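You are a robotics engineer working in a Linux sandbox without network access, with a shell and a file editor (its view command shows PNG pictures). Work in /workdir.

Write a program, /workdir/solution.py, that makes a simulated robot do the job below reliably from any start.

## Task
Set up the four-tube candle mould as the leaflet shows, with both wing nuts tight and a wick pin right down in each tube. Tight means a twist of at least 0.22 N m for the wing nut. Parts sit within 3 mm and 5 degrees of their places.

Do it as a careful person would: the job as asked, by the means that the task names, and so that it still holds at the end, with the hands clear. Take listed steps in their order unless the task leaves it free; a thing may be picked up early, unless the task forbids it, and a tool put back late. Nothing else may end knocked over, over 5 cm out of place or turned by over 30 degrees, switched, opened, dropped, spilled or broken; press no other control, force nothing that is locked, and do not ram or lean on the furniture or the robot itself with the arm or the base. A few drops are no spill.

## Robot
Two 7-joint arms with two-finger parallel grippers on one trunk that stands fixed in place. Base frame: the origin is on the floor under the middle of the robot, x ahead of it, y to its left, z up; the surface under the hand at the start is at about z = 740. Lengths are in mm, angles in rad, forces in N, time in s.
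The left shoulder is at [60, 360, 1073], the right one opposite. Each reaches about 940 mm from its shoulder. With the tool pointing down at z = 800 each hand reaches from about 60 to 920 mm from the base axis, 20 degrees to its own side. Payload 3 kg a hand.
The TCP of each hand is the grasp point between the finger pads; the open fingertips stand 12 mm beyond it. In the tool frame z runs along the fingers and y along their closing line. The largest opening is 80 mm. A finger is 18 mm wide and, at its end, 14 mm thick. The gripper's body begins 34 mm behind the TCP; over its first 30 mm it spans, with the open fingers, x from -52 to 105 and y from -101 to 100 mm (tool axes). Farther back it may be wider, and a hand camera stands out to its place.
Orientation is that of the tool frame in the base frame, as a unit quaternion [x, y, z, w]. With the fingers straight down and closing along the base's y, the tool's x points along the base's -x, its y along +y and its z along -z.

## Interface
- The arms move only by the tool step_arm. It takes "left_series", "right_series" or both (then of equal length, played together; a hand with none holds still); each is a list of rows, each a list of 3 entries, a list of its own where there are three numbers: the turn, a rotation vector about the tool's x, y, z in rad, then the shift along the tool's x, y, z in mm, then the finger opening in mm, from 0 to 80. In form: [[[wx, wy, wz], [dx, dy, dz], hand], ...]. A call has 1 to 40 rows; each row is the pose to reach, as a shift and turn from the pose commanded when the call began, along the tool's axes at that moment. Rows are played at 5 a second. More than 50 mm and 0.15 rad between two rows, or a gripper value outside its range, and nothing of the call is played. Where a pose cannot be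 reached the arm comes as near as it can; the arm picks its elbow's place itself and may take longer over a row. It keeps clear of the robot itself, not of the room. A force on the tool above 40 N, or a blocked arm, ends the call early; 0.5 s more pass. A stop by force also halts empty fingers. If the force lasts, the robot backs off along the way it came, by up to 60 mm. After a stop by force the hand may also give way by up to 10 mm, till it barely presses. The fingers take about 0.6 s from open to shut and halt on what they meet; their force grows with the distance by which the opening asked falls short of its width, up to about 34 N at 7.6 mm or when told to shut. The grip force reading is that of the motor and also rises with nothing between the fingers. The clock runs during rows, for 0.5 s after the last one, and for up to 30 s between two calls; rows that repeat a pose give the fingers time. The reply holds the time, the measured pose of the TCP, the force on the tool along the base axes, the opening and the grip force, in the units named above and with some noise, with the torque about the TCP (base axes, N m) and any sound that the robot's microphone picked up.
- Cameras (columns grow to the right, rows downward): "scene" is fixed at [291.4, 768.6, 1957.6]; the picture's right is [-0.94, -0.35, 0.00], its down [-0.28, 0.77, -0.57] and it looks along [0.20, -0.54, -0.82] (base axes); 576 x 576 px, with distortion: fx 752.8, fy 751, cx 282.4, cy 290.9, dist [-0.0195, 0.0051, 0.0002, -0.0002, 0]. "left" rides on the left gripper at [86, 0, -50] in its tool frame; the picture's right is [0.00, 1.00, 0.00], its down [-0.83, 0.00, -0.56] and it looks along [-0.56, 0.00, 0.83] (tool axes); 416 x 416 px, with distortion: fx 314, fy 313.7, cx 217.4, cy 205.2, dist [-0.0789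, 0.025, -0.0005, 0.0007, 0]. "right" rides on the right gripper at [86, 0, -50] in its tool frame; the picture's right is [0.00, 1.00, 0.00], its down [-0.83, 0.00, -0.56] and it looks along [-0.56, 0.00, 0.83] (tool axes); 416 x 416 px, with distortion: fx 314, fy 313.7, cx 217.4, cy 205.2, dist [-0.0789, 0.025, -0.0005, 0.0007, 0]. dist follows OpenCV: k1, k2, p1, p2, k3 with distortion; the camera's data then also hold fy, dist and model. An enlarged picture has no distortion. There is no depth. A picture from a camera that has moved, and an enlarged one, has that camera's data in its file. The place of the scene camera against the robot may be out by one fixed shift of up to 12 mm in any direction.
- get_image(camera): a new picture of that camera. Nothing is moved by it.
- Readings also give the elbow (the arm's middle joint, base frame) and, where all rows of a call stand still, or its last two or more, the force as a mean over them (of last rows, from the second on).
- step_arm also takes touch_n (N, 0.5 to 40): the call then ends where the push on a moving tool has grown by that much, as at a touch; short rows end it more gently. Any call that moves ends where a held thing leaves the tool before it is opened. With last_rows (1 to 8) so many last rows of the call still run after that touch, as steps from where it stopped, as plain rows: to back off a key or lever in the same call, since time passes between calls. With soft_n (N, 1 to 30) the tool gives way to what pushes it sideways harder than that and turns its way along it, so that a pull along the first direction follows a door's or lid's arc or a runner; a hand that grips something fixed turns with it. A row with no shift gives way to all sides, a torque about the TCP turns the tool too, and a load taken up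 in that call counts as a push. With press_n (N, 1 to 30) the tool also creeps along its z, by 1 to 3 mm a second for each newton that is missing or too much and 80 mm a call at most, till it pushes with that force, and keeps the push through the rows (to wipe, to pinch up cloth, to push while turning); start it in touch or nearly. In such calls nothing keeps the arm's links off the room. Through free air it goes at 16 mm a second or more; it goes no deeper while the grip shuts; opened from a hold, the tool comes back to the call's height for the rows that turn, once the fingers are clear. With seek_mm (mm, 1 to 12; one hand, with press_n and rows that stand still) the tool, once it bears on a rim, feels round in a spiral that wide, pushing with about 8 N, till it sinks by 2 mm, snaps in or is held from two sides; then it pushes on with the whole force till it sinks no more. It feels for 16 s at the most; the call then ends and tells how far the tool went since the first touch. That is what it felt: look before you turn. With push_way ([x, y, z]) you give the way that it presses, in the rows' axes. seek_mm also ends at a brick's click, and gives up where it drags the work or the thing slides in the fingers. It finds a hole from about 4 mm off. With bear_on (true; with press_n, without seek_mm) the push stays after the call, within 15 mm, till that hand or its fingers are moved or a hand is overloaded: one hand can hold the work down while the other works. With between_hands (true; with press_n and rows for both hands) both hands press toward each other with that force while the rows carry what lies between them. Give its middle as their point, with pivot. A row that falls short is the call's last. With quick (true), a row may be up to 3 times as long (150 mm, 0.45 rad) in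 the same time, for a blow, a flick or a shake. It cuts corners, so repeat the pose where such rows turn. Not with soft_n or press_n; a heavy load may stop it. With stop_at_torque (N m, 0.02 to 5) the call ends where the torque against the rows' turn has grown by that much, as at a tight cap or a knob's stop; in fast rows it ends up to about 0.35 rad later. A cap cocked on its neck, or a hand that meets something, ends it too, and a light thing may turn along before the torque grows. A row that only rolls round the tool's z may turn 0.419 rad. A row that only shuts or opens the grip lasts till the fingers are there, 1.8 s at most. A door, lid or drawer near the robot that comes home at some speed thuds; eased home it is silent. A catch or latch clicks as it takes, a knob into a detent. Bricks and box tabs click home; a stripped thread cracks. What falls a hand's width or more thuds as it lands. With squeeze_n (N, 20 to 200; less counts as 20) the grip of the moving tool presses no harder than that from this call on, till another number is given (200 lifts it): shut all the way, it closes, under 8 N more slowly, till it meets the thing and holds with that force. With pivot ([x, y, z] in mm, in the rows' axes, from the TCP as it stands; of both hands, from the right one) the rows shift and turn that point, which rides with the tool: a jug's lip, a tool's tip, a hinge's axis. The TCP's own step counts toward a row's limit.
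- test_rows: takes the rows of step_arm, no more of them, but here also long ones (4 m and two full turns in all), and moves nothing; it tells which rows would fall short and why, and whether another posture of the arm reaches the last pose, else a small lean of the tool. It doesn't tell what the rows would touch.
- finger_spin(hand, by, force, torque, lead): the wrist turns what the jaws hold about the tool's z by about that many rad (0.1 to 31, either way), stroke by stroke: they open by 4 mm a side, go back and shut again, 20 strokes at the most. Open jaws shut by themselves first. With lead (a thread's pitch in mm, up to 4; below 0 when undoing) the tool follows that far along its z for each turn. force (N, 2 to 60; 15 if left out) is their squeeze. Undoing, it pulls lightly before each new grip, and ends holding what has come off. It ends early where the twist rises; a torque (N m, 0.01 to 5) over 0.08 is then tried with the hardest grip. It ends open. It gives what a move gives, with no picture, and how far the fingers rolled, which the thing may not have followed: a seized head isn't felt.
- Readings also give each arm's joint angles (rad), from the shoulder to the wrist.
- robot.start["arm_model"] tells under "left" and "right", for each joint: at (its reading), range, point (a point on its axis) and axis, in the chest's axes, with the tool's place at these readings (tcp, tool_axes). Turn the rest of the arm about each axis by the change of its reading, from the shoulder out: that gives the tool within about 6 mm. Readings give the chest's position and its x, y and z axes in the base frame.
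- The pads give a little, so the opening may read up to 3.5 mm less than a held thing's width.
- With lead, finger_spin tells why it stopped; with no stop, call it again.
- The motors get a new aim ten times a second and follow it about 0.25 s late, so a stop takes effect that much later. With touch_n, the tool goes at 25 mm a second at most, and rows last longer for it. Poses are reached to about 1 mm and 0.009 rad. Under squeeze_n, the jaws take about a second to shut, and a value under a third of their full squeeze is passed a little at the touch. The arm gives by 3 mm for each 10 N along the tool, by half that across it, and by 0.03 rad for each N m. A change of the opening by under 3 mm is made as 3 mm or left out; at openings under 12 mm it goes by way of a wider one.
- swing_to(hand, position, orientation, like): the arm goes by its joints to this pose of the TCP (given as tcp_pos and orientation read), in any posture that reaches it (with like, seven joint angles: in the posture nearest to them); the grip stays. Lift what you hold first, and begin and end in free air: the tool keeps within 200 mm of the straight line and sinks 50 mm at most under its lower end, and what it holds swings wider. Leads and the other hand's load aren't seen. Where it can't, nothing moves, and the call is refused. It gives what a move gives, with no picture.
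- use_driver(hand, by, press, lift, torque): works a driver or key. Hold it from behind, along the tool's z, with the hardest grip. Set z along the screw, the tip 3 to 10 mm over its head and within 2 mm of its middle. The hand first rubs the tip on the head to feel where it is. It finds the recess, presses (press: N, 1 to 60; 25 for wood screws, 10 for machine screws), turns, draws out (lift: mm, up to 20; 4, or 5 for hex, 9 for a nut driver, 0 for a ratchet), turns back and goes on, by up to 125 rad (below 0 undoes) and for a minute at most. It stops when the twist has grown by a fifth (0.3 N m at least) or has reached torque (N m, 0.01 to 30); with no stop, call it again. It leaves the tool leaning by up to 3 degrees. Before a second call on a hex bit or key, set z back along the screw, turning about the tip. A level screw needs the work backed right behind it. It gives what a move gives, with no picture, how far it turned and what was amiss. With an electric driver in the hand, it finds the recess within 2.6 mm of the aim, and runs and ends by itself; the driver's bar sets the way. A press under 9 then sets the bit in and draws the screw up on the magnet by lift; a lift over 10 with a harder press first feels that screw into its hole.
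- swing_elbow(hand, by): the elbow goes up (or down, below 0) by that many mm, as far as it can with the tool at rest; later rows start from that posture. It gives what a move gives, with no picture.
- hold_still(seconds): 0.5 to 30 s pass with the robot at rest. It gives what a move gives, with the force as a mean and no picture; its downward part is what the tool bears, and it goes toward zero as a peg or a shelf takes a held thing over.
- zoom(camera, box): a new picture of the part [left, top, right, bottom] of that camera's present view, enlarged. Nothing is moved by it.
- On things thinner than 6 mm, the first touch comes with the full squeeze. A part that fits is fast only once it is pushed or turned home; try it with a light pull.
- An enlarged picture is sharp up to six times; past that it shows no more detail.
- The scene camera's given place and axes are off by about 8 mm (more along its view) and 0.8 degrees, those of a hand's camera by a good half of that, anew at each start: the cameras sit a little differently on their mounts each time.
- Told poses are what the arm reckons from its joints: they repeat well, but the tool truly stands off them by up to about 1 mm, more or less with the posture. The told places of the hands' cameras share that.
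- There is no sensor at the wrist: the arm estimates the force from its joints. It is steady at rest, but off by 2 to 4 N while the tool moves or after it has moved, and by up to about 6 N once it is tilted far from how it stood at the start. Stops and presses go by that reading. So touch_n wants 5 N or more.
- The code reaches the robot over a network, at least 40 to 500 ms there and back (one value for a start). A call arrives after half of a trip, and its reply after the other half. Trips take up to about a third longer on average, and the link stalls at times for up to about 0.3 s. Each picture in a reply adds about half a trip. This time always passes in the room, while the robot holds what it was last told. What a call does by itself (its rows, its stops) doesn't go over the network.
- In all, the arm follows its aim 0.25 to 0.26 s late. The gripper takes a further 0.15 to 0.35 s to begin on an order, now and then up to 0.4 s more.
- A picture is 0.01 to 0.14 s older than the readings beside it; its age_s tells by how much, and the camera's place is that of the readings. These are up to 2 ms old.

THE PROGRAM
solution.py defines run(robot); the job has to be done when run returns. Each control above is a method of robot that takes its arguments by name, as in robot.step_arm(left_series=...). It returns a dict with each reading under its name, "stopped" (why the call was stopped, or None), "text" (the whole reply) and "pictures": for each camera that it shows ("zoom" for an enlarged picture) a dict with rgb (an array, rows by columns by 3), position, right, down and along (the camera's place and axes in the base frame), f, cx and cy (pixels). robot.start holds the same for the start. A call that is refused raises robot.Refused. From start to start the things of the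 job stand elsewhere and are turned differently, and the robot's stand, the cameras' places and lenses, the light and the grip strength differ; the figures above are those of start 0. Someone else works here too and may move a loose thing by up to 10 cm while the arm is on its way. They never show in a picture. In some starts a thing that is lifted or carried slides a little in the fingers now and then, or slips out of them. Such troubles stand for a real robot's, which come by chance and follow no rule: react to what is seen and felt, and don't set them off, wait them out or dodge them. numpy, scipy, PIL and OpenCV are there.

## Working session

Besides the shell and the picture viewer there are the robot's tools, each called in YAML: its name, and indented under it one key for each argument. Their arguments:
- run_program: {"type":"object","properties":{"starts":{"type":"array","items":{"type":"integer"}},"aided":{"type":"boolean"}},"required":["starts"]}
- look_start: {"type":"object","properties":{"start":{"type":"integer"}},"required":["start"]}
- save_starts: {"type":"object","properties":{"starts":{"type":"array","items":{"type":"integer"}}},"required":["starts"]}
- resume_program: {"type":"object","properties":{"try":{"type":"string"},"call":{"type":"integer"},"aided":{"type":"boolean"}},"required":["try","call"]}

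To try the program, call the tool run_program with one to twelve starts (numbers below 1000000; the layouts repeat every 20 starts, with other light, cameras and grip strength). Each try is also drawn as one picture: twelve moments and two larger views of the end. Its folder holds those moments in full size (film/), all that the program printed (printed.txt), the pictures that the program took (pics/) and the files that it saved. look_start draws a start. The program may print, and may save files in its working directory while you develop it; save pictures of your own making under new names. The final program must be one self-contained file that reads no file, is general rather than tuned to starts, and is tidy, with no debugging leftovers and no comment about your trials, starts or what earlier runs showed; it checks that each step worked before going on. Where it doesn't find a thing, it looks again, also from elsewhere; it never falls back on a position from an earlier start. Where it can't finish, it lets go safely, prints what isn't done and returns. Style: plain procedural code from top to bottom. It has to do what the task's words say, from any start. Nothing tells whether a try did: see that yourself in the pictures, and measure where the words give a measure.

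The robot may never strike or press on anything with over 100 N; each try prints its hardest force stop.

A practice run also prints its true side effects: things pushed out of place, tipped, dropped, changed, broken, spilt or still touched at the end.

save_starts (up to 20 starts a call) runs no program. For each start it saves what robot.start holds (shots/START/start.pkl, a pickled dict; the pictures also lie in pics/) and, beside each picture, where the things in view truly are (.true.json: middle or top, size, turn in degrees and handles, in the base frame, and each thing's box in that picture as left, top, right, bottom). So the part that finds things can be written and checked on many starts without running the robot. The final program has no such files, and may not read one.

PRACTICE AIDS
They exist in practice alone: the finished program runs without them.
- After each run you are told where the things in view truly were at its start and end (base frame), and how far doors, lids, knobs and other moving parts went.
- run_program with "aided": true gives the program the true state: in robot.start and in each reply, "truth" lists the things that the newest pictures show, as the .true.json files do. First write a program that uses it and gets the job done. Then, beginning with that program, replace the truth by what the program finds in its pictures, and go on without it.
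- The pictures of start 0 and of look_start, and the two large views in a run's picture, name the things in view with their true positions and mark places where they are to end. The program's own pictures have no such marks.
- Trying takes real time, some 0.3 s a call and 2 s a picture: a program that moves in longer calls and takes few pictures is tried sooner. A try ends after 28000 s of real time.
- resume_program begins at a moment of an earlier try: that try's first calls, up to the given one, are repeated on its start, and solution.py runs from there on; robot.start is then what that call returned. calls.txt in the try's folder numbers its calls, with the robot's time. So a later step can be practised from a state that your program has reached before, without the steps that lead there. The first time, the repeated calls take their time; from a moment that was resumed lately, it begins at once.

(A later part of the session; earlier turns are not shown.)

run_program:
  starts: [166,168,169,175,177,178,179]

```text
start 166: the program ran to its end; ended at 1546 s after 712 calls; force stops 0; side effects: none; picture: runs/034_start166/film.png
truly, at the start (base frame, mm): mould frame middle [499.0, 64.0, 821.0], turned -24.0 degrees; tip former middle [339.0, 363.0, 759.0], turned -81.0 degrees; mould tube middle [477.0, 386.0, 799.0], turned -81.0 degrees; wick pin middle [396.0, -353.0, 826.0], turned -90.0 degrees; tip former middle [360.0, 249.0, 759.0], turned -134.0 degrees; mould tube middle [501.0, 283.0, 799.0], turned -30.0 degrees; wick pin middle [448.0, -354.0, 826.0], turned -90.0 degrees; tip former middle [406.0, 374.0, 759.0], turned -81.0 degrees; mould tube middle [542.0, 439.0, 799.0], turned -66.0 degrees; tip former middle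 [432.0, 322.0, 759.0], turned -1.0 degrees; mould tube middle [560.0, 314.0, 799.0], turned -81.0 degrees; wick pin middle [594.0, -333.0, 753.0], turned -151.0 degrees; pouring trough middle [453.0, -207.0, 756.0], turned 0.0 degrees; spacer middle [491.0, -257.0, 752.0], turned 87.0 degrees; spacer middle [545.0, -274.0, 752.0], turned -125.0 degrees; wing nut middle [353.0, -283.0, 755.0], turned 0.0 degrees
truly, at the end (base frame, mm): mould frame middle [499.0, 64.0, 821.0], turned -24.0 degrees; tip former middle [427.0, 95.0, 761.0], turned -150.0 degrees; mould tube middle [475.0, 75.0, 819.0], turned -135.0 degrees; wick pin middle [426.0, 95.0, 832.0], turned -114.0 degrees; tip former middle [570.0, 33.0, 761.0], turned 96.0 degrees; mould tube middle [570.0, 33.0, 819.0], turned 171.0 degrees; wick pin middle [474.0, 75.0, 832.0], turned -114.0 degrees; tip former middle [523.0, 54.0, 761.0], turned -91.0 degrees; mould tube middle [523.0, 54.0, 819.0], turned -121.0 degrees; wick pin middle [522.0, 55.0, 832.0], turned -113.0 degrees; tip former middle [475.0, 75.0, 761.0], turned -69.0 degrees; mould tube middle [427.0, 95.0, 819.0], turned -119.0 degrees; wick pin middle [569.0, 33.0, 832.0], turned -113.0 degrees; pouring trough middle [498.0, 64.0, 881.0], turned -24.0 degrees; spacer middle [613.0, 13.0, 886.0], turned 34.0 degrees; spacer middle [385.0, 115.0, 886.0], turned -148.0 degrees
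Setback: the former is no longer where it was seen
Setback: the left hand did not get through (stopped in row 7 (left hand): the held thing left the tool; the commanded pose is now the measured one)
The mould is set up.

start 168: the program ran to its end; ended at 1500 s after 646 calls; force stops 0; side effects: none; picture: runs/034_start168/film.png
truly, at the start (base frame, mm): mould frame middle [485.0, 32.0, 821.0], turned -86.0 degrees; tip former middle [343.0, 375.0, 759.0], turned -90.0 degrees; mould tube middle [511.0, 396.0, 799.0], turned 67.0 degrees; wick pin middle [396.0, -353.0, 826.0], turned -90.0 degrees; tip former middle [349.0, 247.0, 759.0], turned -35.0 degrees; mould tube middle [483.0, 290.0, 799.0], turned -90.0 degrees; wick pin middle [448.0, -354.0, 826.0], turned -90.0 degrees; tip former middle [431.0, 422.0, 759.0], turned -97.0 degrees; mould tube middle [572.0, 420.0, 799.0], turned 135.0 degrees; wick pin middle [500.0, -353.0, 826.0], turned -90.0 degrees; tip former middle [428.0, 321.0, 759.0], turned -4.0 degrees; mould tube middle [626.0, 279.0, 795.0], turned -19.0 degrees; wick pin middle [679.0, -315.0, 744.0], turned 44.0 degrees; pouring trough middle [453.0, -207.0, 756.0], turned 0.0 degrees; spacer middle [503.0, -283.0, 752.0], turned -90.0 degrees; spacer middle [558.0, -283.0, 752.0], turned -90.0 degrees
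truly, at the end (base frame, mm): mould frame middle [485.0, 32.0, 821.0], turned -86.0 degrees; tip former middle [483.0, 58.0, 761.0], turned -148.0 degrees; mould tube middle [479.0, 110.0, 819.0], turned 12.0 degrees; wick pin middle [491.0, -46.0, 831.0], turned 4.0 degrees; tip former middle [490.0, -46.0, 761.0], turned 29.0 degrees; mould tube middle [486.0, 7.0, 819.0], turned -131.0 degrees; wick pin middle [486.0, 6.0, 831.0], turned 4.0 degrees; tip former middle [479.0, 110.0, 761.0], turned -154.0 degrees; mould tube middle [490.0, -46.0, 819.0], turned -101.0 degrees; wick pin middle [484.0, 57.0, 831.0], turned 4.0 degrees; tip former middle [487.0, 6.0, 761.0], turned 104.0 degrees; mould tube middle [483.0, 58.0, 819.0], turned -60.0 degrees; wick pin middle [479.0, 111.0, 831.0], turned 4.0 degrees; pouring trough middle [485.0, 32.0, 880.0], turned 94.0 degrees; spacer middle [493.0, -93.0, 885.0], turned 61.0 degrees; spacer middle [476.0, 157.0, 885.0], turned -87.0 degrees
The mould is set up.

start 169: the program ran to its end; ended at 1675 s after 723 calls; force stops 0; side effects: none; picture: runs/034_start169/film.png
truly, at the start (base frame, mm): mould frame middle [601.0, -2.0, 821.0], turned 162.0 degrees; tip former middle [440.0, 389.0, 759.0], turned -90.0 degrees; mould tube middle [580.0, 388.0, 799.0], turned -90.0 degrees; wick pin middle [506.0, -360.0, 826.0], turned -90.0 degrees; tip former middle [421.0, 322.0, 759.0], turned 140.0 degrees; mould tube middle [580.0, 303.0, 799.0], turned -90.0 degrees; wick pin middle [558.0, -360.0, 826.0], turned -90.0 degrees; tip former middle [526.0, 388.0, 759.0], turned -180.0 degrees; mould tube middle [672.0, 406.0, 799.0], turned -81.0 degrees; wick pin middle [608.0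, -358.0, 826.0], turned -90.0 degrees; tip former middle [508.0, 303.0, 759.0], turned -90.0 degrees; mould tube middle [670.0, 325.0, 799.0], turned 95.0 degrees; wick pin middle [741.0, -295.0, 753.0], turned 94.0 degrees; pouring trough middle [563.0, -213.0, 756.0], turned 0.0 degrees; spacer middle [598.0, -313.0, 752.0], turned -104.0 degrees; spacer middle [668.0, -289.0, 752.0], turned -90.0 degrees
truly, at the end (base frame, mm): mould frame middle [601.0, -3.0, 821.0], turned 162.0 degrees; tip former middle [676.0, -27.0, 761.0], turned 110.0 degrees; mould tube middle [676.0, -27.0, 819.0], turned 101.0 degrees; wick pin middle [626.0, -11.0, 831.0], turned -108.0 degrees; tip former middle [528.0, 21.0, 761.0], turned 74.0 degrees; mould tube middle [576.0, 5.0, 819.0], turned -139.0 degrees; wick pin middle [576.0, 5.0, 831.0], turned -108.0 degrees; tip former middle [577.0, 5.0, 761.0], turned 108.0 degrees; mould tube middle [627.0, -11.0, 819.0], turned -113.0 degrees; wick pin middle [526.0, 22.0, 831.0], turned -107.0 degrees; tip former middle [626.0, -11.0, 761.0], turned -168.0 degrees; mould tube middle [527.0, 22.0, 819.0], turned 62.0 degrees; wick pin middle [675.0, -27.0, 831.0], turned -108.0 degrees; pouring trough middle [601.0, -3.0, 880.0], turned -18.0 degrees; spacer middle [483.0, 36.0, 885.0], turned -154.0 degrees; spacer middle [720.0, -42.0, 885.0], turned 144.0 degrees
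The mould is set up.

start 175: the program ran to its end; ended at 1819 s after 840 calls; force stops 0; side effects: none; picture: runs/034_start175/film.png
truly, at the start (base frame, mm): mould frame middle [489.0, -17.0, 821.0], turned 132.0 degrees; tip former middle [325.0, 320.0, 759.0], turned -82.0 degrees; mould tube middle [476.0, 348.0, 799.0], turned -114.0 degrees; wick pin middle [402.0, -404.0, 826.0], turned -88.0 degrees; tip former middle [337.0, 236.0, 759.0], turned -82.0 degrees; mould tube middle [475.0, 255.0, 799.0], turned -82.0 degrees; wick pin middle [454.0, -402.0, 826.0], turned -88.0 degrees; tip former middle [392.0, 375.0, 759.0], turned -119.0 degrees; mould tube middle [544.0, 381.0, 799.0], turned 123.0 degrees; wick pin middle [504.0, -398.0, 826.0], turned -88.0 degrees; tip former middle [404.0, 245.0, 759.0], turned -82.0 degrees; mould tube middle [548.0, 280.0, 799.0], turned 14.0 degrees; wick pin middle [600.0, -381.0, 753.0], turned -171.0 degrees; pouring trough middle [454.0, -255.0, 756.0], turned 2.0 degrees; spacer middle [484.0, -323.0, 752.0], turned 119.0 degrees; spacer middle [561.0, -340.0, 752.0], turned -5.0 degrees
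truly, at the end (base frame, mm): mould frame middle [489.0, -17.0, 821.0], turned 132.0 degrees; tip former middle [472.0, 2.0, 761.0], turned -155.0 degrees; mould tube middle [472.0, 2.0, 819.0], turned -132.0 degrees; wick pin middle [436.0, 40.0, 832.0], turned 43.0 degrees; tip former middle [542.0, -75.0, 761.0], turned 127.0 degrees; mould tube middle [507.0, -37.0, 819.0], turned -115.0 degrees; wick pin middle [472.0, 3.0, 832.0], turned -138.0 degrees; tip former middle [437.0, 40.0, 761.0], turned -137.0 degrees; mould tube middle [542.0, -75.0, 819.0], turned -74.0 degrees; wick pin middle [507.0, -36.0, 832.0], turned -138.0 degrees; tip former middle [507.0, -37.0, 761.0], turned -9.0 degrees; mould tube middle [437.0, 40.0, 819.0], turned -18.0 degrees; wick pin middle [541.0, -75.0, 832.0], turned -137.0 degrees; pouring trough middle [490.0, -17.0, 881.0], turned -48.0 degrees; spacer middle [573.0, -110.0, 886.0], turned 139.0 degrees; spacer middle [405.0, 75.0, 886.0], turned 53.0 degrees
Setback: the former is no longer where it was seen
Setback: the left hand did not get through (stopped in row 4 (left hand): the held thing left the tool; the commanded pose is now the measured one)
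Setback: the right hand did not get through (stopped in row 8 (right hand): the held thing left the tool; the commanded pose is now the measured one)
The mould is set up.

start 177: the program ran to its end; ended at 1355 s after 655 calls; force stops 0; side effects: none; picture: runs/034_start177/film.png
truly, at the start (base frame, mm): mould frame middle [529.0, -27.0, 821.0], turned 68.0 degrees; tip former middle [393.0, 325.0, 759.0], turned -90.0 degrees; mould tube middle [533.0, 325.0, 799.0], turned -90.0 degrees; wick pin middle [446.0, -403.0, 826.0], turned -90.0 degrees; tip former middle [380.0, 186.0, 759.0], turned 175.0 degrees; mould tube middle [533.0, 240.0, 799.0], turned -90.0 degrees; wick pin middle [498.0, -404.0, 826.0], turned -90.0 degrees; tip former middle [584.0, 385.0, 759.0], turned 143.0 degrees; mould tube middle [603.0, 325.0, 799.0], turned -90.0 degrees; wick pin middle [548.0, -402.0, 826.0], turned -90.0 degrees; tip former middle [470.0, 368.0, 759.0], turned 135.0 degrees; mould tube middle [678.0, 222.0, 795.0], turned -3.0 degrees; wick pin middle [717.0, -380.0, 744.0], turned -157.0 degrees; pouring trough middle [503.0, -257.0, 756.0], turned 0.0 degrees; spacer middle [537.0, -335.0, 752.0], turned -109.0 degrees; spacer middle [626.0, -352.0, 752.0], turned -53.0 degrees
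truly, at the end (base frame, mm): mould frame middle [529.0, -27.0, 821.0], turned 68.0 degrees; tip former middle [539.0, -2.0, 761.0], turned -158.0 degrees; mould tube middle [519.0, -51.0, 819.0], turned -172.0 degrees; wick pin middle [499.0, -100.0, 831.0], turned -22.0 degrees; tip former middle [558.0, 46.0, 761.0], turned 125.0 degrees; mould tube middle [558.0, 46.0, 819.0], turned -157.0 degrees; wick pin middle [538.0, -3.0, 831.0], turned -22.0 degrees; tip former middle [519.0, -51.0, 761.0], turned 175.0 degrees; mould tube middle [539.0, -2.0, 819.0], turned -173.0 degrees; wick pin middle [519.0, -51.0, 831.0], turned -22.0 degrees; tip former middle [500.0, -99.0, 761.0], turned 69.0 degrees; mould tube middle [499.0, -100.0, 819.0], turned 50.0 degrees; wick pin middle [558.0, 46.0, 832.0], turned -23.0 degrees; pouring trough middle [529.0, -27.0, 880.0], turned 68.0 degrees; spacer middle [481.0, -143.0, 885.0], turned 47.0 degrees; spacer middle [576.0, 89.0, 886.0], turned -44.0 degrees
Setback: the left hand did not get through (stopped in row 7 (left hand): the held thing left the tool; the commanded pose is now the measured one)
The mould is set up.

start 178: the program ran to its end; ended at 1531 s after 650 calls; force stops 0; side effects: none; picture: runs/034_start178/film.png
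truly, at the start (base frame, mm): mould frame middle [535.0, 25.0, 821.0], turned 164.0 degrees; tip former middle [376.0, 418.0, 759.0], turned -86.0 degrees; mould tube middle [516.0, 428.0, 799.0], turned -86.0 degrees; wick pin middle [446.0, -303.0, 826.0], turned -90.0 degrees; tip former middle [537.0, 289.0, 759.0], turned -153.0 degrees; mould tube middle [521.0, 343.0, 799.0], turned -86.0 degrees; wick pin middle [498.0, -304.0, 826.0], turned -90.0 degrees; tip former middle [444.0, 423.0, 759.0], turned -86.0 degrees; mould tube middle [674.0, 466.0, 795.0], turned 24.0 degrees; wick pin middle [550.0, -303.0, 826.0], turned -90.0 degrees; tip former middle [612.0, 333.0, 759.0], turned -157.0 degrees; mould tube middle [593.0, 390.0, 799.0], turned 9.0 degrees; wick pin middle [602.0, -304.0, 826.0], turned -90.0 degrees; pouring trough middle [503.0, -157.0, 756.0], turned 0.0 degrees; spacer middle [553.0, -233.0, 752.0], turned -90.0 degrees; spacer middle [625.0, -236.0, 752.0], turned -49.0 degrees
truly, at the end (base frame, mm): mould frame middle [535.0, 25.0, 821.0], turned 164.0 degrees; tip former middle [611.0, 3.0, 761.0], turned 107.0 degrees; mould tube middle [511.0, 32.0, 819.0], turned -148.0 degrees; wick pin middle [459.0, 47.0, 832.0], turned -106.0 degrees; tip former middle [510.0, 32.0, 761.0], turned -92.0 degrees; mould tube middle [611.0, 3.0, 819.0], turned 108.0 degrees; wick pin middle [509.0, 33.0, 832.0], turned -107.0 degrees; tip former middle [460.0, 46.0, 761.0], turned 165.0 degrees; mould tube middle [561.0, 18.0, 819.0], turned -23.0 degrees; wick pin middle [610.0, 4.0, 832.0], turned -106.0 degrees; tip former middle [560.0, 18.0, 761.0], turned -162.0 degrees; mould tube middle [460.0, 46.0, 819.0], turned -21.0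 degrees; wick pin middle [560.0, 19.0, 832.0], turned -107.0 degrees; pouring trough middle [535.0, 25.0, 881.0], turned -16.0 degrees; spacer middle [415.0, 59.0, 886.0], turned -29.0 degrees; spacer middle [656.0, -10.0, 886.0], turned -111.0 degrees
Setback: the right hand did not get through (stopped in row 6 (right hand): the held thing left the tool; the commanded pose is now the measured one)
The mould is set up.

start 179: the program ran to its end; ended at 1728 s after 806 calls; force stops 0; side effects: none; picture: runs/034_start179/film.png
truly, at the start (base frame, mm): mould frame middle [574.0, 10.0, 821.0], turned 152.0 degrees; tip former middle [454.0, 404.0, 759.0], turned -95.0 degrees; mould tube middle [579.0, 382.0, 799.0], turned -115.0 degrees; wick pin middle [495.0, -352.0, 826.0], turned -90.0 degrees; tip former middle [446.0, 284.0, 759.0], turned -93.0 degrees; mould tube middle [570.0, 297.0, 799.0], turned 141.0 degrees; wick pin middle [546.0, -352.0, 826.0], turned -90.0 degrees; tip former middle [516.0, 426.0, 759.0], turned -65.0 degrees; mould tube middle [689.0, 444.0, 799.0], turned -76.0 degrees; wick pin middle [599.0, -352.0, 826.0], turned -90.0 degrees; tip former middle [501.0, 292.0, 759.0], turned 175.0 degrees; mould tube middle [656.0, 303.0, 799.0], turned -95.0 degrees; wick pin middle [692.0, -305.0, 752.0], turned 176.0 degrees; pouring trough middle [553.0, -207.0, 756.0], turned 0.0 degrees; spacer middle [575.0, -297.0, 752.0], turned -121.0 degrees; spacer middle [658.0, -283.0, 752.0], turned -90.0 degrees
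truly, at the end (base frame, mm): mould frame middle [574.0, 9.0, 821.0], turned 152.0 degrees; tip former middle [643.0, -27.0, 761.0], turned 104.0 degrees; mould tube middle [644.0, -27.0, 819.0], turned 67.0 degrees; wick pin middle [504.0, 47.0, 831.0], turned -118.0 degrees; tip former middle [505.0, 46.0, 761.0], turned -60.0 degrees; mould tube middle [597.0, -2.0, 819.0], turned 113.0 degrees; wick pin middle [597.0, -2.0, 831.0], turned -118.0 degrees; tip former middle [597.0, -3.0, 761.0], turned -18.0 degrees; mould tube middle [551.0, 21.0, 819.0], turned -150.0 degrees; wick pin middle [551.0, 22.0, 831.0], turned -118.0 degrees; tip former middle [551.0, 21.0, 761.0], turned 71.0 degrees; mould tube middle [505.0, 46.0, 819.0], turned -122.0 degrees; wick pin middle [643.0, -27.0, 831.0], turned 62.0 degrees; pouring trough middle [574.0, 9.0, 880.0], turned -28.0 degrees; spacer middle [463.0, 67.0, 885.0], turned -136.0 degrees; spacer middle [684.0, -49.0, 885.0], turned -118.0 degrees
Setback: the nut is no longer where it was seen
The mould is set up.
```

```bash
cd /workdir; cat dev/rep.sh; dev/rep.sh 034 | cut -c1-200
```

```text
#!/bin/bash
# short report of a batch
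cd /workdir
for r in runs/$1_start*; do echo "== ${r#runs/} $(grep REAL $r/log.txt | cut -d']' -f2) seeks $(grep -c seek_mm $r/log.txt) twists $(awk '/STROKE/{t=$8} /CHECKPOINT/{if(t!="")printf "%s ",t; t=""}' $r/log.txt)"
grep -nE "Setback|leant|thud|its limit|Traceback|  posture" $r/log.txt | sed -E 's/PRINT //; s/\{.*\} //; s/F \[.*open/open/' | cut -c1-${2:-170} | head -${3:-8}; done
== 034_start166  REAL 2543 s, cpu 416 s seeks 0 twists 0.73 0.64 
17:[30 84] Setback: the former is no longer where it was seen
36:[63 165] step_arm l pos [567.   32.1 818.4] open 0.0 | heard: thud stopped in row 7 (left hand): the held thing left the tool; the commanded pose is now the measured o
37:[63 165] GO FAILED [567.72  31.9  818.71] miss [-0.65 -0.44  0.18] [-0.01  0.02 -0.09] [ 0.59  0.53 -0.01  2.08 -0.39  0.44 -1.84] 93.0, 1355.1] left joints allow a tu
38:[63 165] Setback: the left hand did not get through (stopped in row 7 (left hand): the held thing left the tool; the commanded pose is now the measured one)
== 034_start168  REAL 2499 s, cpu 365 s seeks 0 twists 0.48 0.44 
65:[87 239]    posture left [425.3 321.5 807.1] [-0.08  0.19 -0.04  2.74 -1.42  0.02 -1.58] None
69:[91 246]    posture left [425.6 320.5 796.5] [-0.05  0.24 -0.07  2.69 -1.57  0.02 -1.42] [ 0.34  0.25  0.    2.84  0.78 -0.17 -3.32]
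== 034_start169  REAL 3032 s, cpu 653 s seeks 1 twists 0.79 0.37 
70:[91 248]    posture left [519.5 390.1 808.9] [-0.84  0.49  0.51  2.36 -2.13 -0.03  1.45] [-0.28  0.38  0.    2.65 -0.7  -0.32  0.18]
74:[95 257]    posture left [520.6 389.8 797.6] [-0.87  0.53  0.54  2.35 -2.17  0.    1.48] [-0.25  0.42  0.    2.65 -0.6  -0.35  0.1 ]
76:[96 262]    posture left [ 518.2  390.  1175.5] [-2.14  0.91  2.27  2.4  -0.75  1.05  0.23] [-0.11 -0.53  0.    2.45  0.19  0.84 -0.46]
== 034_start175  REAL 2929 s, cpu 665 s seeks 1 twists 0.48 0.46 
69:[91 244] Setback: the former is no longer where it was seen
90:[121 299] Setback: the left hand did not get through (stopped in row 4 (left hand): the held thing left the tool; the commanded pose is now the measured one)
483:[676 1398] step_arm r pos [ 597.3 -321.5  941.5] open 0.0 | heard: thud, thud stopped in row 8 (right hand): the held thing left the tool; the commanded pose is now t
484:[676 1398] GO FAILED [ 597.81 -321.33  941.43] miss [ 0.52 -0.09  0.15] [ 0.    0.01 -0.  ] [ 0.1   0.36 -0.02  1.88 -0.03  1.32 -0.06] 2.9, 1339.0] right joints allo
485:[676 1398] Setback: the right hand did not get through (stopped in row 8 (right hand): the held thing left the tool; the commanded pose is now the measured one)
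== 034_start177  REAL 2375 s, cpu 409 s seeks 1 twists 0.38 0.41 
24:[36 92] Setback: the left hand did not get through (stopped in row 7 (left hand): the held thing left the tool; the commanded pose is now the measured one)
== 034_start178  REAL 2565 s, cpu 454 s seeks 1 twists 0.54 0.75 
212:[277 711] step_arm r pos [ 402.2 -232.8  889.2] open 23.5 | heard: thud stopped in row 6 (right hand): the held thing left the tool; the commanded pose is now the mea
213:[277 711] GO FAILED [ 402.8 -232.3  888.7] miss [ 0.59  0.6  -0.38] [ 0.03 -0.24  0.49] [ 0.38 -0.14  0.02  2.77 -0.33  0.62 -0.9 ] 1, -345.0, 1397.3] right joints al
214:[277 711] Setback: the right hand did not get through (stopped in row 6 (right hand): the held thing left the tool; the commanded pose is now the measured one)
== 034_start179  REAL 2909 s, cpu 579 s seeks 1 twists 0.57 0.59 
216:[285 637] Setback: the nut is no longer where it was seen
```

View /workdir/runs/034_start175/film.png

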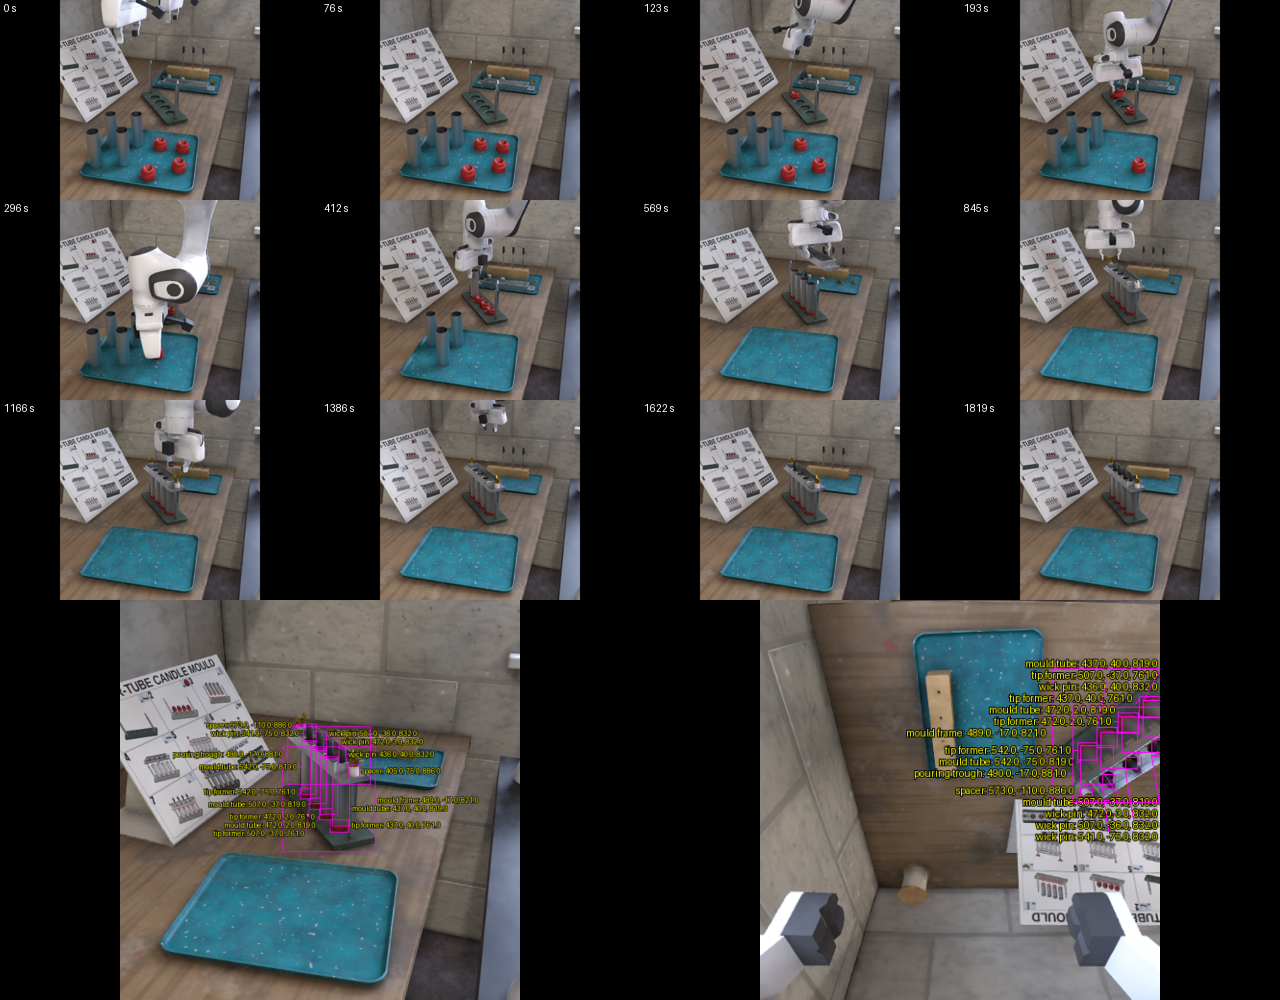

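run_program:
  starts: [180,181,182,183,191,192,193]

```text
start 180: the program ran to its end; ended at 1482 s after 697 calls; force stops 0; side effects: none; picture: runs/035_start180/film.png
truly, at the start (base frame, mm): mould frame middle [576.0, 27.0, 821.0], turned -157.0 degrees; tip former middle [427.0, 377.0, 759.0], turned -89.0 degrees; mould tube middle [567.0, 380.0, 799.0], turned -89.0 degrees; wick pin middle [500.0, -358.0, 826.0], turned -89.0 degrees; tip former middle [429.0, 292.0, 759.0], turned -89.0 degrees; mould tube middle [569.0, 295.0, 799.0], turned -89.0 degrees; wick pin middle [552.0, -357.0, 826.0], turned -89.0 degrees; tip former middle [509.0, 376.0, 759.0], turned -62.0 degrees; mould tube middle [655.0, 418.0, 799.0], turned -22.0 degrees; wick pin middle [603.0, -355.0, 826.0], turned -89.0 degrees; tip former middle [514.0, 305.0, 759.0], turned -4.0 degrees; mould tube middle [659.0, 321.0, 799.0], turned 61.0 degrees; wick pin middle [782.0, -234.0, 744.0], turned 38.0 degrees; pouring trough middle [555.0, -210.0, 756.0], turned 1.0 degrees; spacer middle [592.0, -303.0, 752.0], turned -43.0 degrees; spacer middle [676.0, -296.0, 752.0], turned 17.0 degrees
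truly, at the end (base frame, mm): mould frame middle [576.0, 26.0, 821.0], turned -157.0 degrees; tip former middle [505.0, -4.0, 761.0], turned -110.0 degrees; mould tube middle [648.0, 57.0, 819.0], turned 144.0 degrees; wick pin middle [553.0, 16.0, 831.0], turned -66.0 degrees; tip former middle [647.0, 57.0, 761.0], turned 87.0 degrees; mould tube middle [552.0, 15.0, 819.0], turned -96.0 degrees; wick pin middle [600.0, 36.0, 831.0], turned -67.0 degrees; tip former middle [600.0, 36.0, 761.0], turned -8.0 degrees; mould tube middle [600.0, 36.0, 819.0], turned -30.0 degrees; wick pin middle [504.0, -4.0, 832.0], turned -67.0 degrees; tip former middle [552.0, 16.0, 761.0], turned 139.0 degrees; mould tube middle [505.0, -4.0, 819.0], turned 53.0 degrees; wick pin middle [648.0, 56.0, 831.0], turned -66.0 degrees; pouring trough middle [576.0, 26.0, 880.0], turned 23.0 degrees; spacer middle [461.0, -22.0, 886.0], turned 54.0 degrees; spacer middle [691.0, 75.0, 885.0], turned 145.0 degrees
Setback: the former is no longer where it was seen
The mould is set up.

start 181: the program ran to its end; ended at 1501 s after 717 calls; force stops 0; side effects: none; picture: runs/035_start181/film.png
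truly, at the start (base frame, mm): mould frame middle [603.0, 121.0, 821.0], turned 32.0 degrees; tip former middle [425.0, 425.0, 759.0], turned -88.0 degrees; mould tube middle [565.0, 406.0, 799.0], turned -137.0 degrees; wick pin middle [500.0, -305.0, 826.0], turned -89.0 degrees; tip former middle [427.0, 299.0, 759.0], turned -109.0 degrees; mould tube middle [568.0, 346.0, 799.0], turned -88.0 degrees; wick pin middle [552.0, -304.0, 826.0], turned -89.0 degrees; tip former middle [496.0, 483.0, 759.0], turned 69.0 degrees; mould tube middle [635.0, 433.0, 799.0], turned -88.0 degrees; wick pin middle [604.0, -303.0, 826.0], turned -89.0 degrees; tip former middle [723.0, 425.0, 755.0], turned -159.0 degrees; mould tube middle [638.0, 348.0, 799.0], turned -88.0 degrees; wick pin middle [697.0, -309.0, 767.0], turned -8.0 degrees; pouring trough middle [556.0, -159.0, 756.0], turned 1.0 degrees; spacer middle [578.0, -218.0, 752.0], turned 127.0 degrees; spacer middle [625.0, -223.0, 752.0], turned 111.0 degrees
truly, at the end (base frame, mm): mould frame middle [602.0, 121.0, 821.0], turned 32.0 degrees; tip former middle [579.0, 107.0, 761.0], turned -101.0 degrees; mould tube middle [579.0, 106.0, 819.0], turned -134.0 degrees; wick pin middle [579.0, 107.0, 832.0], turned -58.0 degrees; tip former middle [535.0, 78.0, 761.0], turned -106.0 degrees; mould tube middle [623.0, 135.0, 819.0], turned -40.0 degrees; wick pin middle [535.0, 78.0, 832.0], turned -57.0 degrees; tip former middle [667.0, 163.0, 761.0], turned -19.0 degrees; mould tube middle [536.0, 79.0, 819.0], turned -85.0 degrees; wick pin middle [623.0, 135.0, 832.0], turned -58.0 degrees; tip former middle [624.0, 135.0, 761.0], turned -22.0 degrees; mould tube middle [668.0, 163.0, 819.0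], turned 155.0 degrees; wick pin middle [667.0, 162.0, 832.0], turned -58.0 degrees; pouring trough middle [601.0, 120.0, 881.0], turned 33.0 degrees; spacer middle [497.0, 54.0, 886.0], turned 112.0 degrees; spacer middle [707.0, 187.0, 886.0], turned -139.0 degrees
The mould is set up.

start 182: the program ran to its end; ended at 1578 s after 714 calls; force stops 0; side effects: none; picture: runs/035_start182/film.png
truly, at the start (base frame, mm): mould frame middle [475.0, 0.0, 821.0], turned 174.0 degrees; tip former middle [343.0, 325.0, 759.0], turned -90.0 degrees; mould tube middle [471.0, 312.0, 799.0], turned -68.0 degrees; wick pin middle [392.0, -394.0, 826.0], turned -100.0 degrees; tip former middle [327.0, 218.0, 759.0], turned 87.0 degrees; mould tube middle [489.0, 225.0, 799.0], turned -79.0 degrees; wick pin middle [442.0, -403.0, 826.0], turned -100.0 degrees; tip former middle [623.0, 289.0, 755.0], turned 54.0 degrees; mould tube middle [553.0, 325.0, 799.0], turned -90.0 degrees; wick pin middle [493.0, -410.0, 826.0], turned -100.0 degrees; tip former middle [476.0, 385.0, 759.0], turned -7.0 degrees; mould tube middle [553.0, 240.0, 799.0], turned -90.0 degrees; wick pin middle [609.0, -407.0, 756.0], turned 149.0 degrees; pouring trough middle [472.0, -259.0, 756.0], turned -10.0 degrees; spacer middle [485.0, -341.0, 752.0], turned 83.0 degrees; spacer middle [584.0, -334.0, 752.0], turned -125.0 degrees
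truly, at the end (base frame, mm): mould frame middle [475.0, 0.0, 821.0], turned 174.0 degrees; tip former middle [398.0, 8.0, 761.0], turned -141.0 degrees; mould tube middle [450.0, 3.0, 819.0], turned -104.0 degrees; wick pin middle [397.0, 8.0, 831.0], turned -96.0 degrees; tip former middle [553.0, -7.0, 761.0], turned -23.0 degrees; mould tube middle [398.0, 8.0, 819.0], turned -99.0 degrees; wick pin middle [449.0, 3.0, 831.0], turned -95.0 degrees; tip former middle [501.0, -3.0, 761.0], turned -178.0 degrees; mould tube middle [501.0, -3.0, 819.0], turned -125.0 degrees; wick pin middle [500.0, -3.0, 831.0], turned -96.0 degrees; tip former middle [450.0, 3.0, 761.0], turned -74.0 degrees; mould tube middle [553.0, -7.0, 819.0], turned 129.0 degrees; wick pin middle [552.0, -7.0, 832.0], turned 85.0 degrees; pouring trough middle [475.0, 0.0, 880.0], turned -6.0 degrees; spacer middle [351.0, 12.0, 885.0], turned 62.0 degrees; spacer middle [600.0, -12.0, 886.0], turned -130.0 degrees
Setback: the fingers did not get hold of the pin
The mould is set up.

start 183: the program ran to its end; ended at 1540 s after 750 calls; force stops 0; side effects: none; picture: runs/035_start183/film.png
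truly, at the start (base frame, mm): mould frame middle [556.0, -10.0, 821.0], turned -79.0 degrees; tip former middle [397.0, 321.0, 759.0], turned -90.0 degrees; mould tube middle [554.0, 296.0, 799.0], turned -76.0 degrees; wick pin middle [446.0, -403.0, 826.0], turned -90.0 degrees; tip former middle [411.0, 213.0, 759.0], turned -60.0 degrees; mould tube middle [538.0, 237.0, 799.0], turned -90.0 degrees; wick pin middle [498.0, -404.0, 826.0], turned -90.0 degrees; tip former middle [479.0, 352.0, 759.0], turned 93.0 degrees; mould tube middle [610.0, 340.0, 799.0], turned 83.0 degrees; wick pin middle [550.0, -403.0, 826.0], turned -90.0 degrees; tip former middle [686.0, 220.0, 755.0], turned -43.0 degrees; mould tube middle [608.0, 237.0, 799.0], turned -90.0 degrees; wick pin middle [704.0, -371.0, 751.0], turned 134.0 degrees; pouring trough middle [503.0, -257.0, 756.0], turned 0.0 degrees; spacer middle [533.0, -351.0, 752.0], turned -93.0 degrees; spacer middle [556.0, -308.0, 752.0], turned -4.0 degrees
truly, at the end (base frame, mm): mould frame middle [556.0, -10.0, 821.0], turned -79.0 degrees; tip former middle [561.0, -36.0, 761.0], turned -138.0 degrees; mould tube middle [551.0, 15.0, 819.0], turned -154.0 degrees; wick pin middle [572.0, -88.0, 832.0], turned 11.0 degrees; tip former middle [571.0, -87.0, 761.0], turned 26.0 degrees; mould tube middle [562.0, -36.0, 819.0], turned -125.0 degrees; wick pin middle [552.0, 15.0, 832.0], turned 11.0 degrees; tip former middle [551.0, 15.0, 761.0], turned 56.0 degrees; mould tube middle [541.0, 66.0, 819.0], turned 32.0 degrees; wick pin middle [562.0, -37.0, 832.0], turned 11.0 degrees; tip former middle [541.0, 66.0, 761.0], turned -18.0 degrees; mould tube middle [572.0, -87.0, 819.0], turned 56.0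 degrees; wick pin middle [541.0, 67.0, 832.0], turned -169.0 degrees; pouring trough middle [557.0, -10.0, 881.0], turned 101.0 degrees; spacer middle [580.0, -133.0, 886.0], turned -160.0 degrees; spacer middle [532.0, 113.0, 886.0], turned 145.0 degrees
The mould is set up.

start 191: the program ran to its end; ended at 1463 s after 731 calls; force stops 0; side effects: none; picture: runs/035_start191/film.png
truly, at the start (base frame, mm): mould frame middle [574.0, 76.0, 821.0], turned 54.0 degrees; tip former middle [380.0, 415.0, 759.0], turned -90.0 degrees; mould tube middle [520.0, 415.0, 799.0], turned -90.0 degrees; wick pin middle [446.0, -303.0, 826.0], turned -90.0 degrees; tip former middle [366.0, 278.0, 759.0], turned -170.0 degrees; mould tube middle [574.0, 323.0, 799.0], turned -134.0 degrees; wick pin middle [498.0, -304.0, 826.0], turned -90.0 degrees; tip former middle [464.0, 416.0, 759.0], turned -3.0 degrees; mould tube middle [675.0, 398.0, 795.0], turned 140.0 degrees; wick pin middle [550.0, -303.0, 826.0], turned -90.0 degrees; tip former middle [449.0, 330.0, 759.0], turned -90.0 degrees; mould tube middle [675.0, 319.0, 795.0], turned -150.0 degrees; wick pin middle [691.0, -278.0, 751.0], turned 28.0 degrees; pouring trough middle [503.0, -157.0, 756.0], turned 0.0 degrees; spacer middle [560.0, -247.0, 752.0], turned 104.0 degrees; spacer middle [630.0, -251.0, 752.0], turned 74.0 degrees
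truly, at the end (base frame, mm): mould frame middle [574.0, 76.0, 821.0], turned 54.0 degrees; tip former middle [528.0, 13.0, 761.0], turned -95.0 degrees; mould tube middle [529.0, 12.0, 819.0], turned -65.0 degrees; wick pin middle [559.0, 54.0, 832.0], turned -37.0 degrees; tip former middle [589.0, 97.0, 761.0], turned -131.0 degrees; mould tube middle [620.0, 139.0, 819.0], turned 131.0 degrees; wick pin middle [589.0, 97.0, 832.0], turned -36.0 degrees; tip former middle [560.0, 55.0, 761.0], turned 156.0 degrees; mould tube middle [559.0, 55.0, 819.0], turned 165.0 degrees; wick pin middle [528.0, 12.0, 832.0], turned -35.0 degrees; tip former middle [620.0, 139.0, 761.0], turned 101.0 degrees; mould tube middle [590.0, 97.0, 819.0], turned -95.0 degrees; wick pin middle [620.0, 138.0, 832.0], turned 144.0 degrees; pouring trough middle [575.0, 76.0, 881.0], turned 54.0 degrees; spacer middle [501.0, -26.0, 886.0], turned 28.0 degrees; spacer middle [648.0, 178.0, 886.0], turned -122.0 degrees
The mould is set up.

start 192: the program ran to its end; ended at 1954 s after 847 calls; force stops 0; side effects: none; picture: runs/035_start192/film.png
truly, at the start (base frame, mm): mould frame middle [642.0, 168.0, 821.0], turned 7.0 degrees; tip former middle [483.0, 426.0, 759.0], turned -87.0 degrees; mould tube middle [668.0, 436.0, 799.0], turned 97.0 degrees; wick pin middle [546.0, -303.0, 826.0], turned -90.0 degrees; tip former middle [488.0, 341.0, 759.0], turned -87.0 degrees; mould tube middle [627.0, 349.0, 799.0], turned -87.0 degrees; wick pin middle [598.0, -304.0, 826.0], turned -90.0 degrees; tip former middle [580.0, 484.0, 759.0], turned 104.0 degrees; mould tube middle [773.0, 417.0, 795.0], turned 155.0 degrees; wick pin middle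 [648.0, -302.0, 826.0], turned -90.0 degrees; tip former middle [573.0, 352.0, 759.0], turned -90.0 degrees; mould tube middle [694.0, 365.0, 799.0], turned -88.0 degrees; wick pin middle [842.0, -258.0, 744.0], turned 32.0 degrees; pouring trough middle [603.0, -157.0, 756.0], turned 0.0 degrees; spacer middle [664.0, -240.0, 752.0], turned 39.0 degrees; spacer middle [708.0, -233.0, 752.0], turned -90.0 degrees
truly, at the end (base frame, mm): mould frame middle [642.0, 168.0, 821.0], turned 7.0 degrees; tip former middle [565.0, 159.0, 761.0], turned -140.0 degrees; mould tube middle [617.0, 164.0, 819.0], turned 74.0 degrees; wick pin middle [564.0, 159.0, 831.0], turned -83.0 degrees; tip former middle [720.0, 177.0, 761.0], turned 145.0 degrees; mould tube middle [721.0, 177.0, 819.0], turned 130.0 degrees; wick pin middle [720.0, 177.0, 832.0], turned -83.0 degrees; tip former middle [669.0, 171.0, 761.0], turned 80.0 degrees; mould tube middle [565.0, 159.0, 819.0], turned 131.0 degrees; wick pin middle [667.0, 171.0, 831.0], turned -84.0 degrees; tip former middle [616.0, 164.0, 761.0], turned 21.0 degrees; mould tube middle [669.0, 171.0, 819.0], turned -96.0 degrees; wick pin middle [616.0, 164.0, 831.0], turned -83.0 degrees; pouring trough middle [642.0, 167.0, 880.0], turned 7.0 degrees; spacer middle [518.0, 153.0, 885.0], turned -59.0 degrees; spacer middle [766.0, 183.0, 886.0], turned -115.0 degrees
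Setback: the former is no longer where it was seen
Setback: the spacer is no longer where it was seen
The mould is set up.

start 193: the program ran to its end; ended at 1611 s after 682 calls; force stops 0; side effects: none; picture: runs/035_start193/film.png
truly, at the start (base frame, mm): mould frame middle [579.0, 151.0, 821.0], turned -21.0 degrees; tip former middle [423.0, 444.0, 759.0], turned -88.0 degrees; mould tube middle [563.0, 450.0, 799.0], turned -88.0 degrees; wick pin middle [491.0, -299.0, 826.0], turned -90.0 degrees; tip former middle [427.0, 359.0, 759.0], turned -88.0 degrees; mould tube middle [567.0, 365.0, 799.0], turned -88.0 degrees; wick pin middle [542.0, -300.0, 826.0], turned -90.0 degrees; tip former middle [495.0, 461.0, 759.0], turned -7.0 degrees; mould tube middle [656.0, 466.0, 799.0], turned -31.0 degrees; wick pin middle [595.0, -299.0, 826.0], turned -90.0 degrees; tip former middle [499.0, 390.0, 759.0], turned -15.0 degrees; mould tube middle [724.0, 376.0, 795.0], turned 99.0 degrees; wick pin middle [835.0, -235.0, 744.0], turned -167.0 degrees; pouring trough middle [548.0, -153.0, 756.0], turned 0.0 degrees; spacer middle [578.0, -237.0, 752.0], turned -7.0 degrees; spacer middle [682.0, -242.0, 752.0], turned -110.0 degrees
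truly, at the end (base frame, mm): mould frame middle [579.0, 151.0, 821.0], turned -21.0 degrees; tip former middle [652.0, 124.0, 761.0], turned 101.0 degrees; mould tube middle [556.0, 160.0, 819.0], turned -154.0 degrees; wick pin middle [554.0, 160.0, 832.0], turned -111.0 degrees; tip former middle [507.0, 179.0, 761.0], turned -152.0 degrees; mould tube middle [652.0, 123.0, 819.0], turned 102.0 degrees; wick pin middle [507.0, 180.0, 832.0], turned -111.0 degrees; tip former middle [604.0, 142.0, 761.0], turned -16.0 degrees; mould tube middle [604.0, 142.0, 819.0], turned -66.0 degrees; wick pin middle [603.0, 142.0, 832.0], turned -110.0 degrees; tip former middle [555.0, 160.0, 761.0], turned -81.0 degrees; mould tube middle [507.0, 179.0, 819.0], turned 78.0 degrees; wick pin middle [652.0, 124.0, 832.0], turned -110.0 degrees; pouring trough middle [580.0, 151.0, 881.0], turned -21.0 degrees; spacer middle [462.0, 196.0, 886.0], turned 3.0 degrees; spacer middle [696.0, 106.0, 886.0], turned 17.0 degrees
The mould is set up.
```

```bash
cd /workdir; ls runs | tail -9; diff -r src tmp/src_034 && echo same; dev/rep.sh 035 | cut -c1-200; grep -h PINCHECK runs/03[45]_*/log.txt | cut -d' ' -f3- | sort | uniq | head -60
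```

```text
034_start178
034_start179
035_start180
035_start181
035_start182
035_start183
035_start191
035_start192
035_start193
same
== 035_start180  REAL 2375 s, cpu 340 s seeks 1 twists 0.48 0.73 
17:[30 85] Setback: the former is no longer where it was seen
== 035_start181  REAL 2260 s, cpu 323 s seeks 3 twists 0.56 0.78 
223:[289 655]    posture left [707.3 187.6 962.8] [-0.61  0.84  1.03  1.58 -0.36  1.16 -1.62] [ 0.17  0.54  0.    1.58  0.38  1.16 -2.05]
== 035_start182  REAL 2603 s, cpu 482 s seeks 2 twists 0.53 0.49 
405:[557 1158] Setback: the fingers did not get hold of the pin
== 035_start183  REAL 2518 s, cpu 457 s seeks 0 twists 0.44 0.43 
222:[290 637]    posture right [ 416.7 -331.   923.2] [ 2.42  0.57 -2.1   2.91  0.89  0.51 -3.46] [ 0.07 -0.36  0.    2.97 -0.16  0.33 -2.75]
229:[297 659]    posture right [ 433.3 -258.1  794.3] [ 2.34 -0.47 -2.17  2.57 -0.94  0.69  0.02] [ 0.27  0.23  0.    2.64 -0.31  0.45 -0.42]
230:[298 660]    posture right [ 432.4 -257.3  795. ] [ 2.33 -0.47 -2.16  2.57 -0.94  0.69  0.02] [ 0.28  0.23  0.    2.64 -0.31  0.45 -0.41]
234:[302 668]    posture right [ 432.1 -258.1  796.8] [ 2.33 -0.46 -2.15  2.58 -0.93  0.69  0.02] [ 0.28  0.23  0.    2.64 -0.31  0.46 -0.41]
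235:[303 669]    posture right [ 431.5 -257.6  817.2] [ 2.24 -0.4  -2.04  2.6  -0.84  0.7  -0.04] [ 0.29  0.16  0.    2.65 -0.27  0.51 -0.44]
== 035_start191  REAL 2577 s, cpu 454 s seeks 2 twists 0.65 0.54 
333:[451 906]    posture right [ 481.6 -167.1  795. ] [ 1.14  0.55 -0.43  2.29  2.22 -0.09 -1.43] [ 0.69  0.45  0.    2.58  0.93 -0.33 -0.24]
338:[456 914]    posture right [ 482.4 -166.3  782.6] [ 1.18  0.59 -0.48  2.29  2.22 -0.05 -1.41] [ 0.67  0.48  0.    2.58  0.82 -0.35 -0.15]
340:[457 917]    posture right [ 483.5 -166.2  942.8] [ 0.32  0.2   0.34  2.2   2.47 -0.51 -1.95] [ 0.38 -0.11  0.    2.69 -0.71  0.23  1.05]
341:[458 921]    posture right [ 590.7  -93.1 1007.5] [-0.27  0.3   0.95  2.05  2.09 -0.31 -2.65] None
== 035_start192  REAL 3187 s, cpu 774 s seeks 1 twists 0.54 0.50 
17:[30 86] Setback: the former is no longer where it was seen
207:[271 640] Setback: the spacer is no longer where it was seen
== 035_start193  REAL 2665 s, cpu 476 s seeks 0 twists 0.59 0.42 
PINCHECK [ 0.03  1.21 -0.41] [-0.3  -0.06  0.18]
PINCHECK [ 0.14  0.28 -0.6 ] [-0.12 -0.12  0.5 ]
PINCHECK [ 0.24  0.5  -2.2 ] [0.04 0.05 0.36]
PINCHECK [ 0.25  0.07 -0.59] [-0.54 -0.02 -1.16]
PINCHECK [ 0.27 -0.55  0.13] [0.27 0.02 0.07]
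PINCHECK [ 0.29  0.68 -0.81] [-0.15  0.16  0.28]
PINCHECK [ 0.41 -0.36 -1.02] [-0.55  0.49  0.38]
PINCHECK [ 0.43 -0.15 -0.39] [-0.55 -0.33 -2.28]
PINCHECK [ 0.51 -0.31  0.03] [-0.71  0.05 -0.7 ]
PINCHECK [ 0.53  1.59 -1.11] [ 0.15  0.11 -0.66]
PINCHECK [ 0.56  1.48 -0.92] [0.28 0.4  1.1 ]
PINCHECK [ 0.62 -0.01  0.51] [-0.67 -0.05  0.31]
PINCHECK [ 0.63 -0.39 -0.89] [0.23 0.06 0.49]
PINCHECK [ 0.82  0.53 -0.17] [ 0.21 -0.12  0.62]
PINCHECK [ 0.85 -0.23  0.67] [-0.25 -0.   -0.59]
PINCHECK [ 0.86 -1.2  -1.67] [-0.58  0.02  0.38]
PINCHECK [ 1.19 -0.05 -0.56] [-0.39  0.1   0.26]
PINCHECK [ 1.27 -0.06 -0.79] [-0.32 -0.24  0.31]
PINCHECK [ 1.62  2.01 -0.8 ] [-0.28 -0.09  0.3 ]
PINCHECK [ 1.74  0.55 -1.05] [ 0.07  0.04 -0.09]
PINCHECK [-0.04  0.9  -1.69] [ 0.39 -0.19 -0.53]
PINCHECK [-0.05 -0.13 -0.36] [-0.24  0.28 -0.65]
PINCHECK [-0.09  0.38 -1.33] [-0.64  0.55 -0.15]
PINCHECK [-0.12  1.11  0.99] [ 0.13  0.02 -0.13]
PINCHECK [-0.15  1.69  0.65] [-0.5   0.36  0.25]
PINCHECK [-0.22  0.09  0.58] [-0.05 -0.16 -1.29]
PINCHECK [-0.22  0.77 -0.18] [0.38 0.1  0.84]
PINCHECK [-0.23  0.99 -0.07] [-0.2   0.   -0.62]
PINCHECK [-0.24 -0.7  -0.38] [-0.15 -0.04  0.14]
PINCHECK [-0.25  0.09  0.23] [-0.42  0.1   0.14]
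PINCHECK [-0.25  0.49 -0.33] [-0.32 -0.09 -1.08]
PINCHECK [-0.25  1.85 -0.62] [-0.5   0.01  0.62]
PINCHECK [-0.4   1.15  0.73] [-0.05  0.19  0.15]
PINCHECK [-0.41  0.79 -0.97] [-0.04 -0.2   0.39]
PINCHECK [-0.48 -0.8  -1.45] [-0.69  0.01  0.55]
PINCHECK [-0.57  0.93  0.72] [-0.86 -0.05 -0.39]
PINCHECK [-0.59 -0.63  0.93] [ 0.28  0.11 -0.03]
PINCHECK [-0.61  0.38  0.  ] [-0.57 -0.11  0.28]
PINCHECK [-0.61 -0.41 -2.  ] [-0.04 -0.03  0.1 ]
PINCHECK [-0.62  1.25 -1.42] [-0.02 -0.16  0.32]
PINCHECK [-0.77  1.19 -0.94] [-0.43 -0.02 -0.92]
PINCHECK [-0.8  -1.19  0.18] [-0.16  0.42 -1.47]
PINCHECK [-0.82  1.04  0.23] [-0.06  0.16  0.21]
PINCHECK [-0.84  0.92  0.43] [ 0.49  0.63 -0.25]
PINCHECK [-0.84 -0.74 -0.16] [-0.36  0.09  2.05]
PINCHECK [-0.87  1.04  0.3 ] [-0.19 -0.04 -0.26]
PINCHECK [-1.05 -0.69 -0.88] [ 0.24 -0.17 -1.01]
PINCHECK [-1.15 -0.13 -1.32] [-0.24 -0.    0.03]
PINCHECK [-1.17  0.83  0.72] [-0.3   0.11 -0.  ]
PINCHECK [-1.18  0.72  0.76] [-0.19 -0.12  0.15]
PINCHECK [0.32 0.73 0.65] [-0.7   0.17 -1.49]
PINCHECK [0.34 1.1  0.42] [0.17 0.08 0.42]
PINCHECK [0.36 0.33 0.02] [0.07 0.37 1.97]
PINCHECK [0.44 0.5  1.06] [0.38 0.57 0.07]
PINCHECK [1.23 0.68 0.25] [ 0.33  0.03 -0.42]
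PINCHECK [1.66 0.75 0.08] [-0.37 -0.22 -0.02]
```

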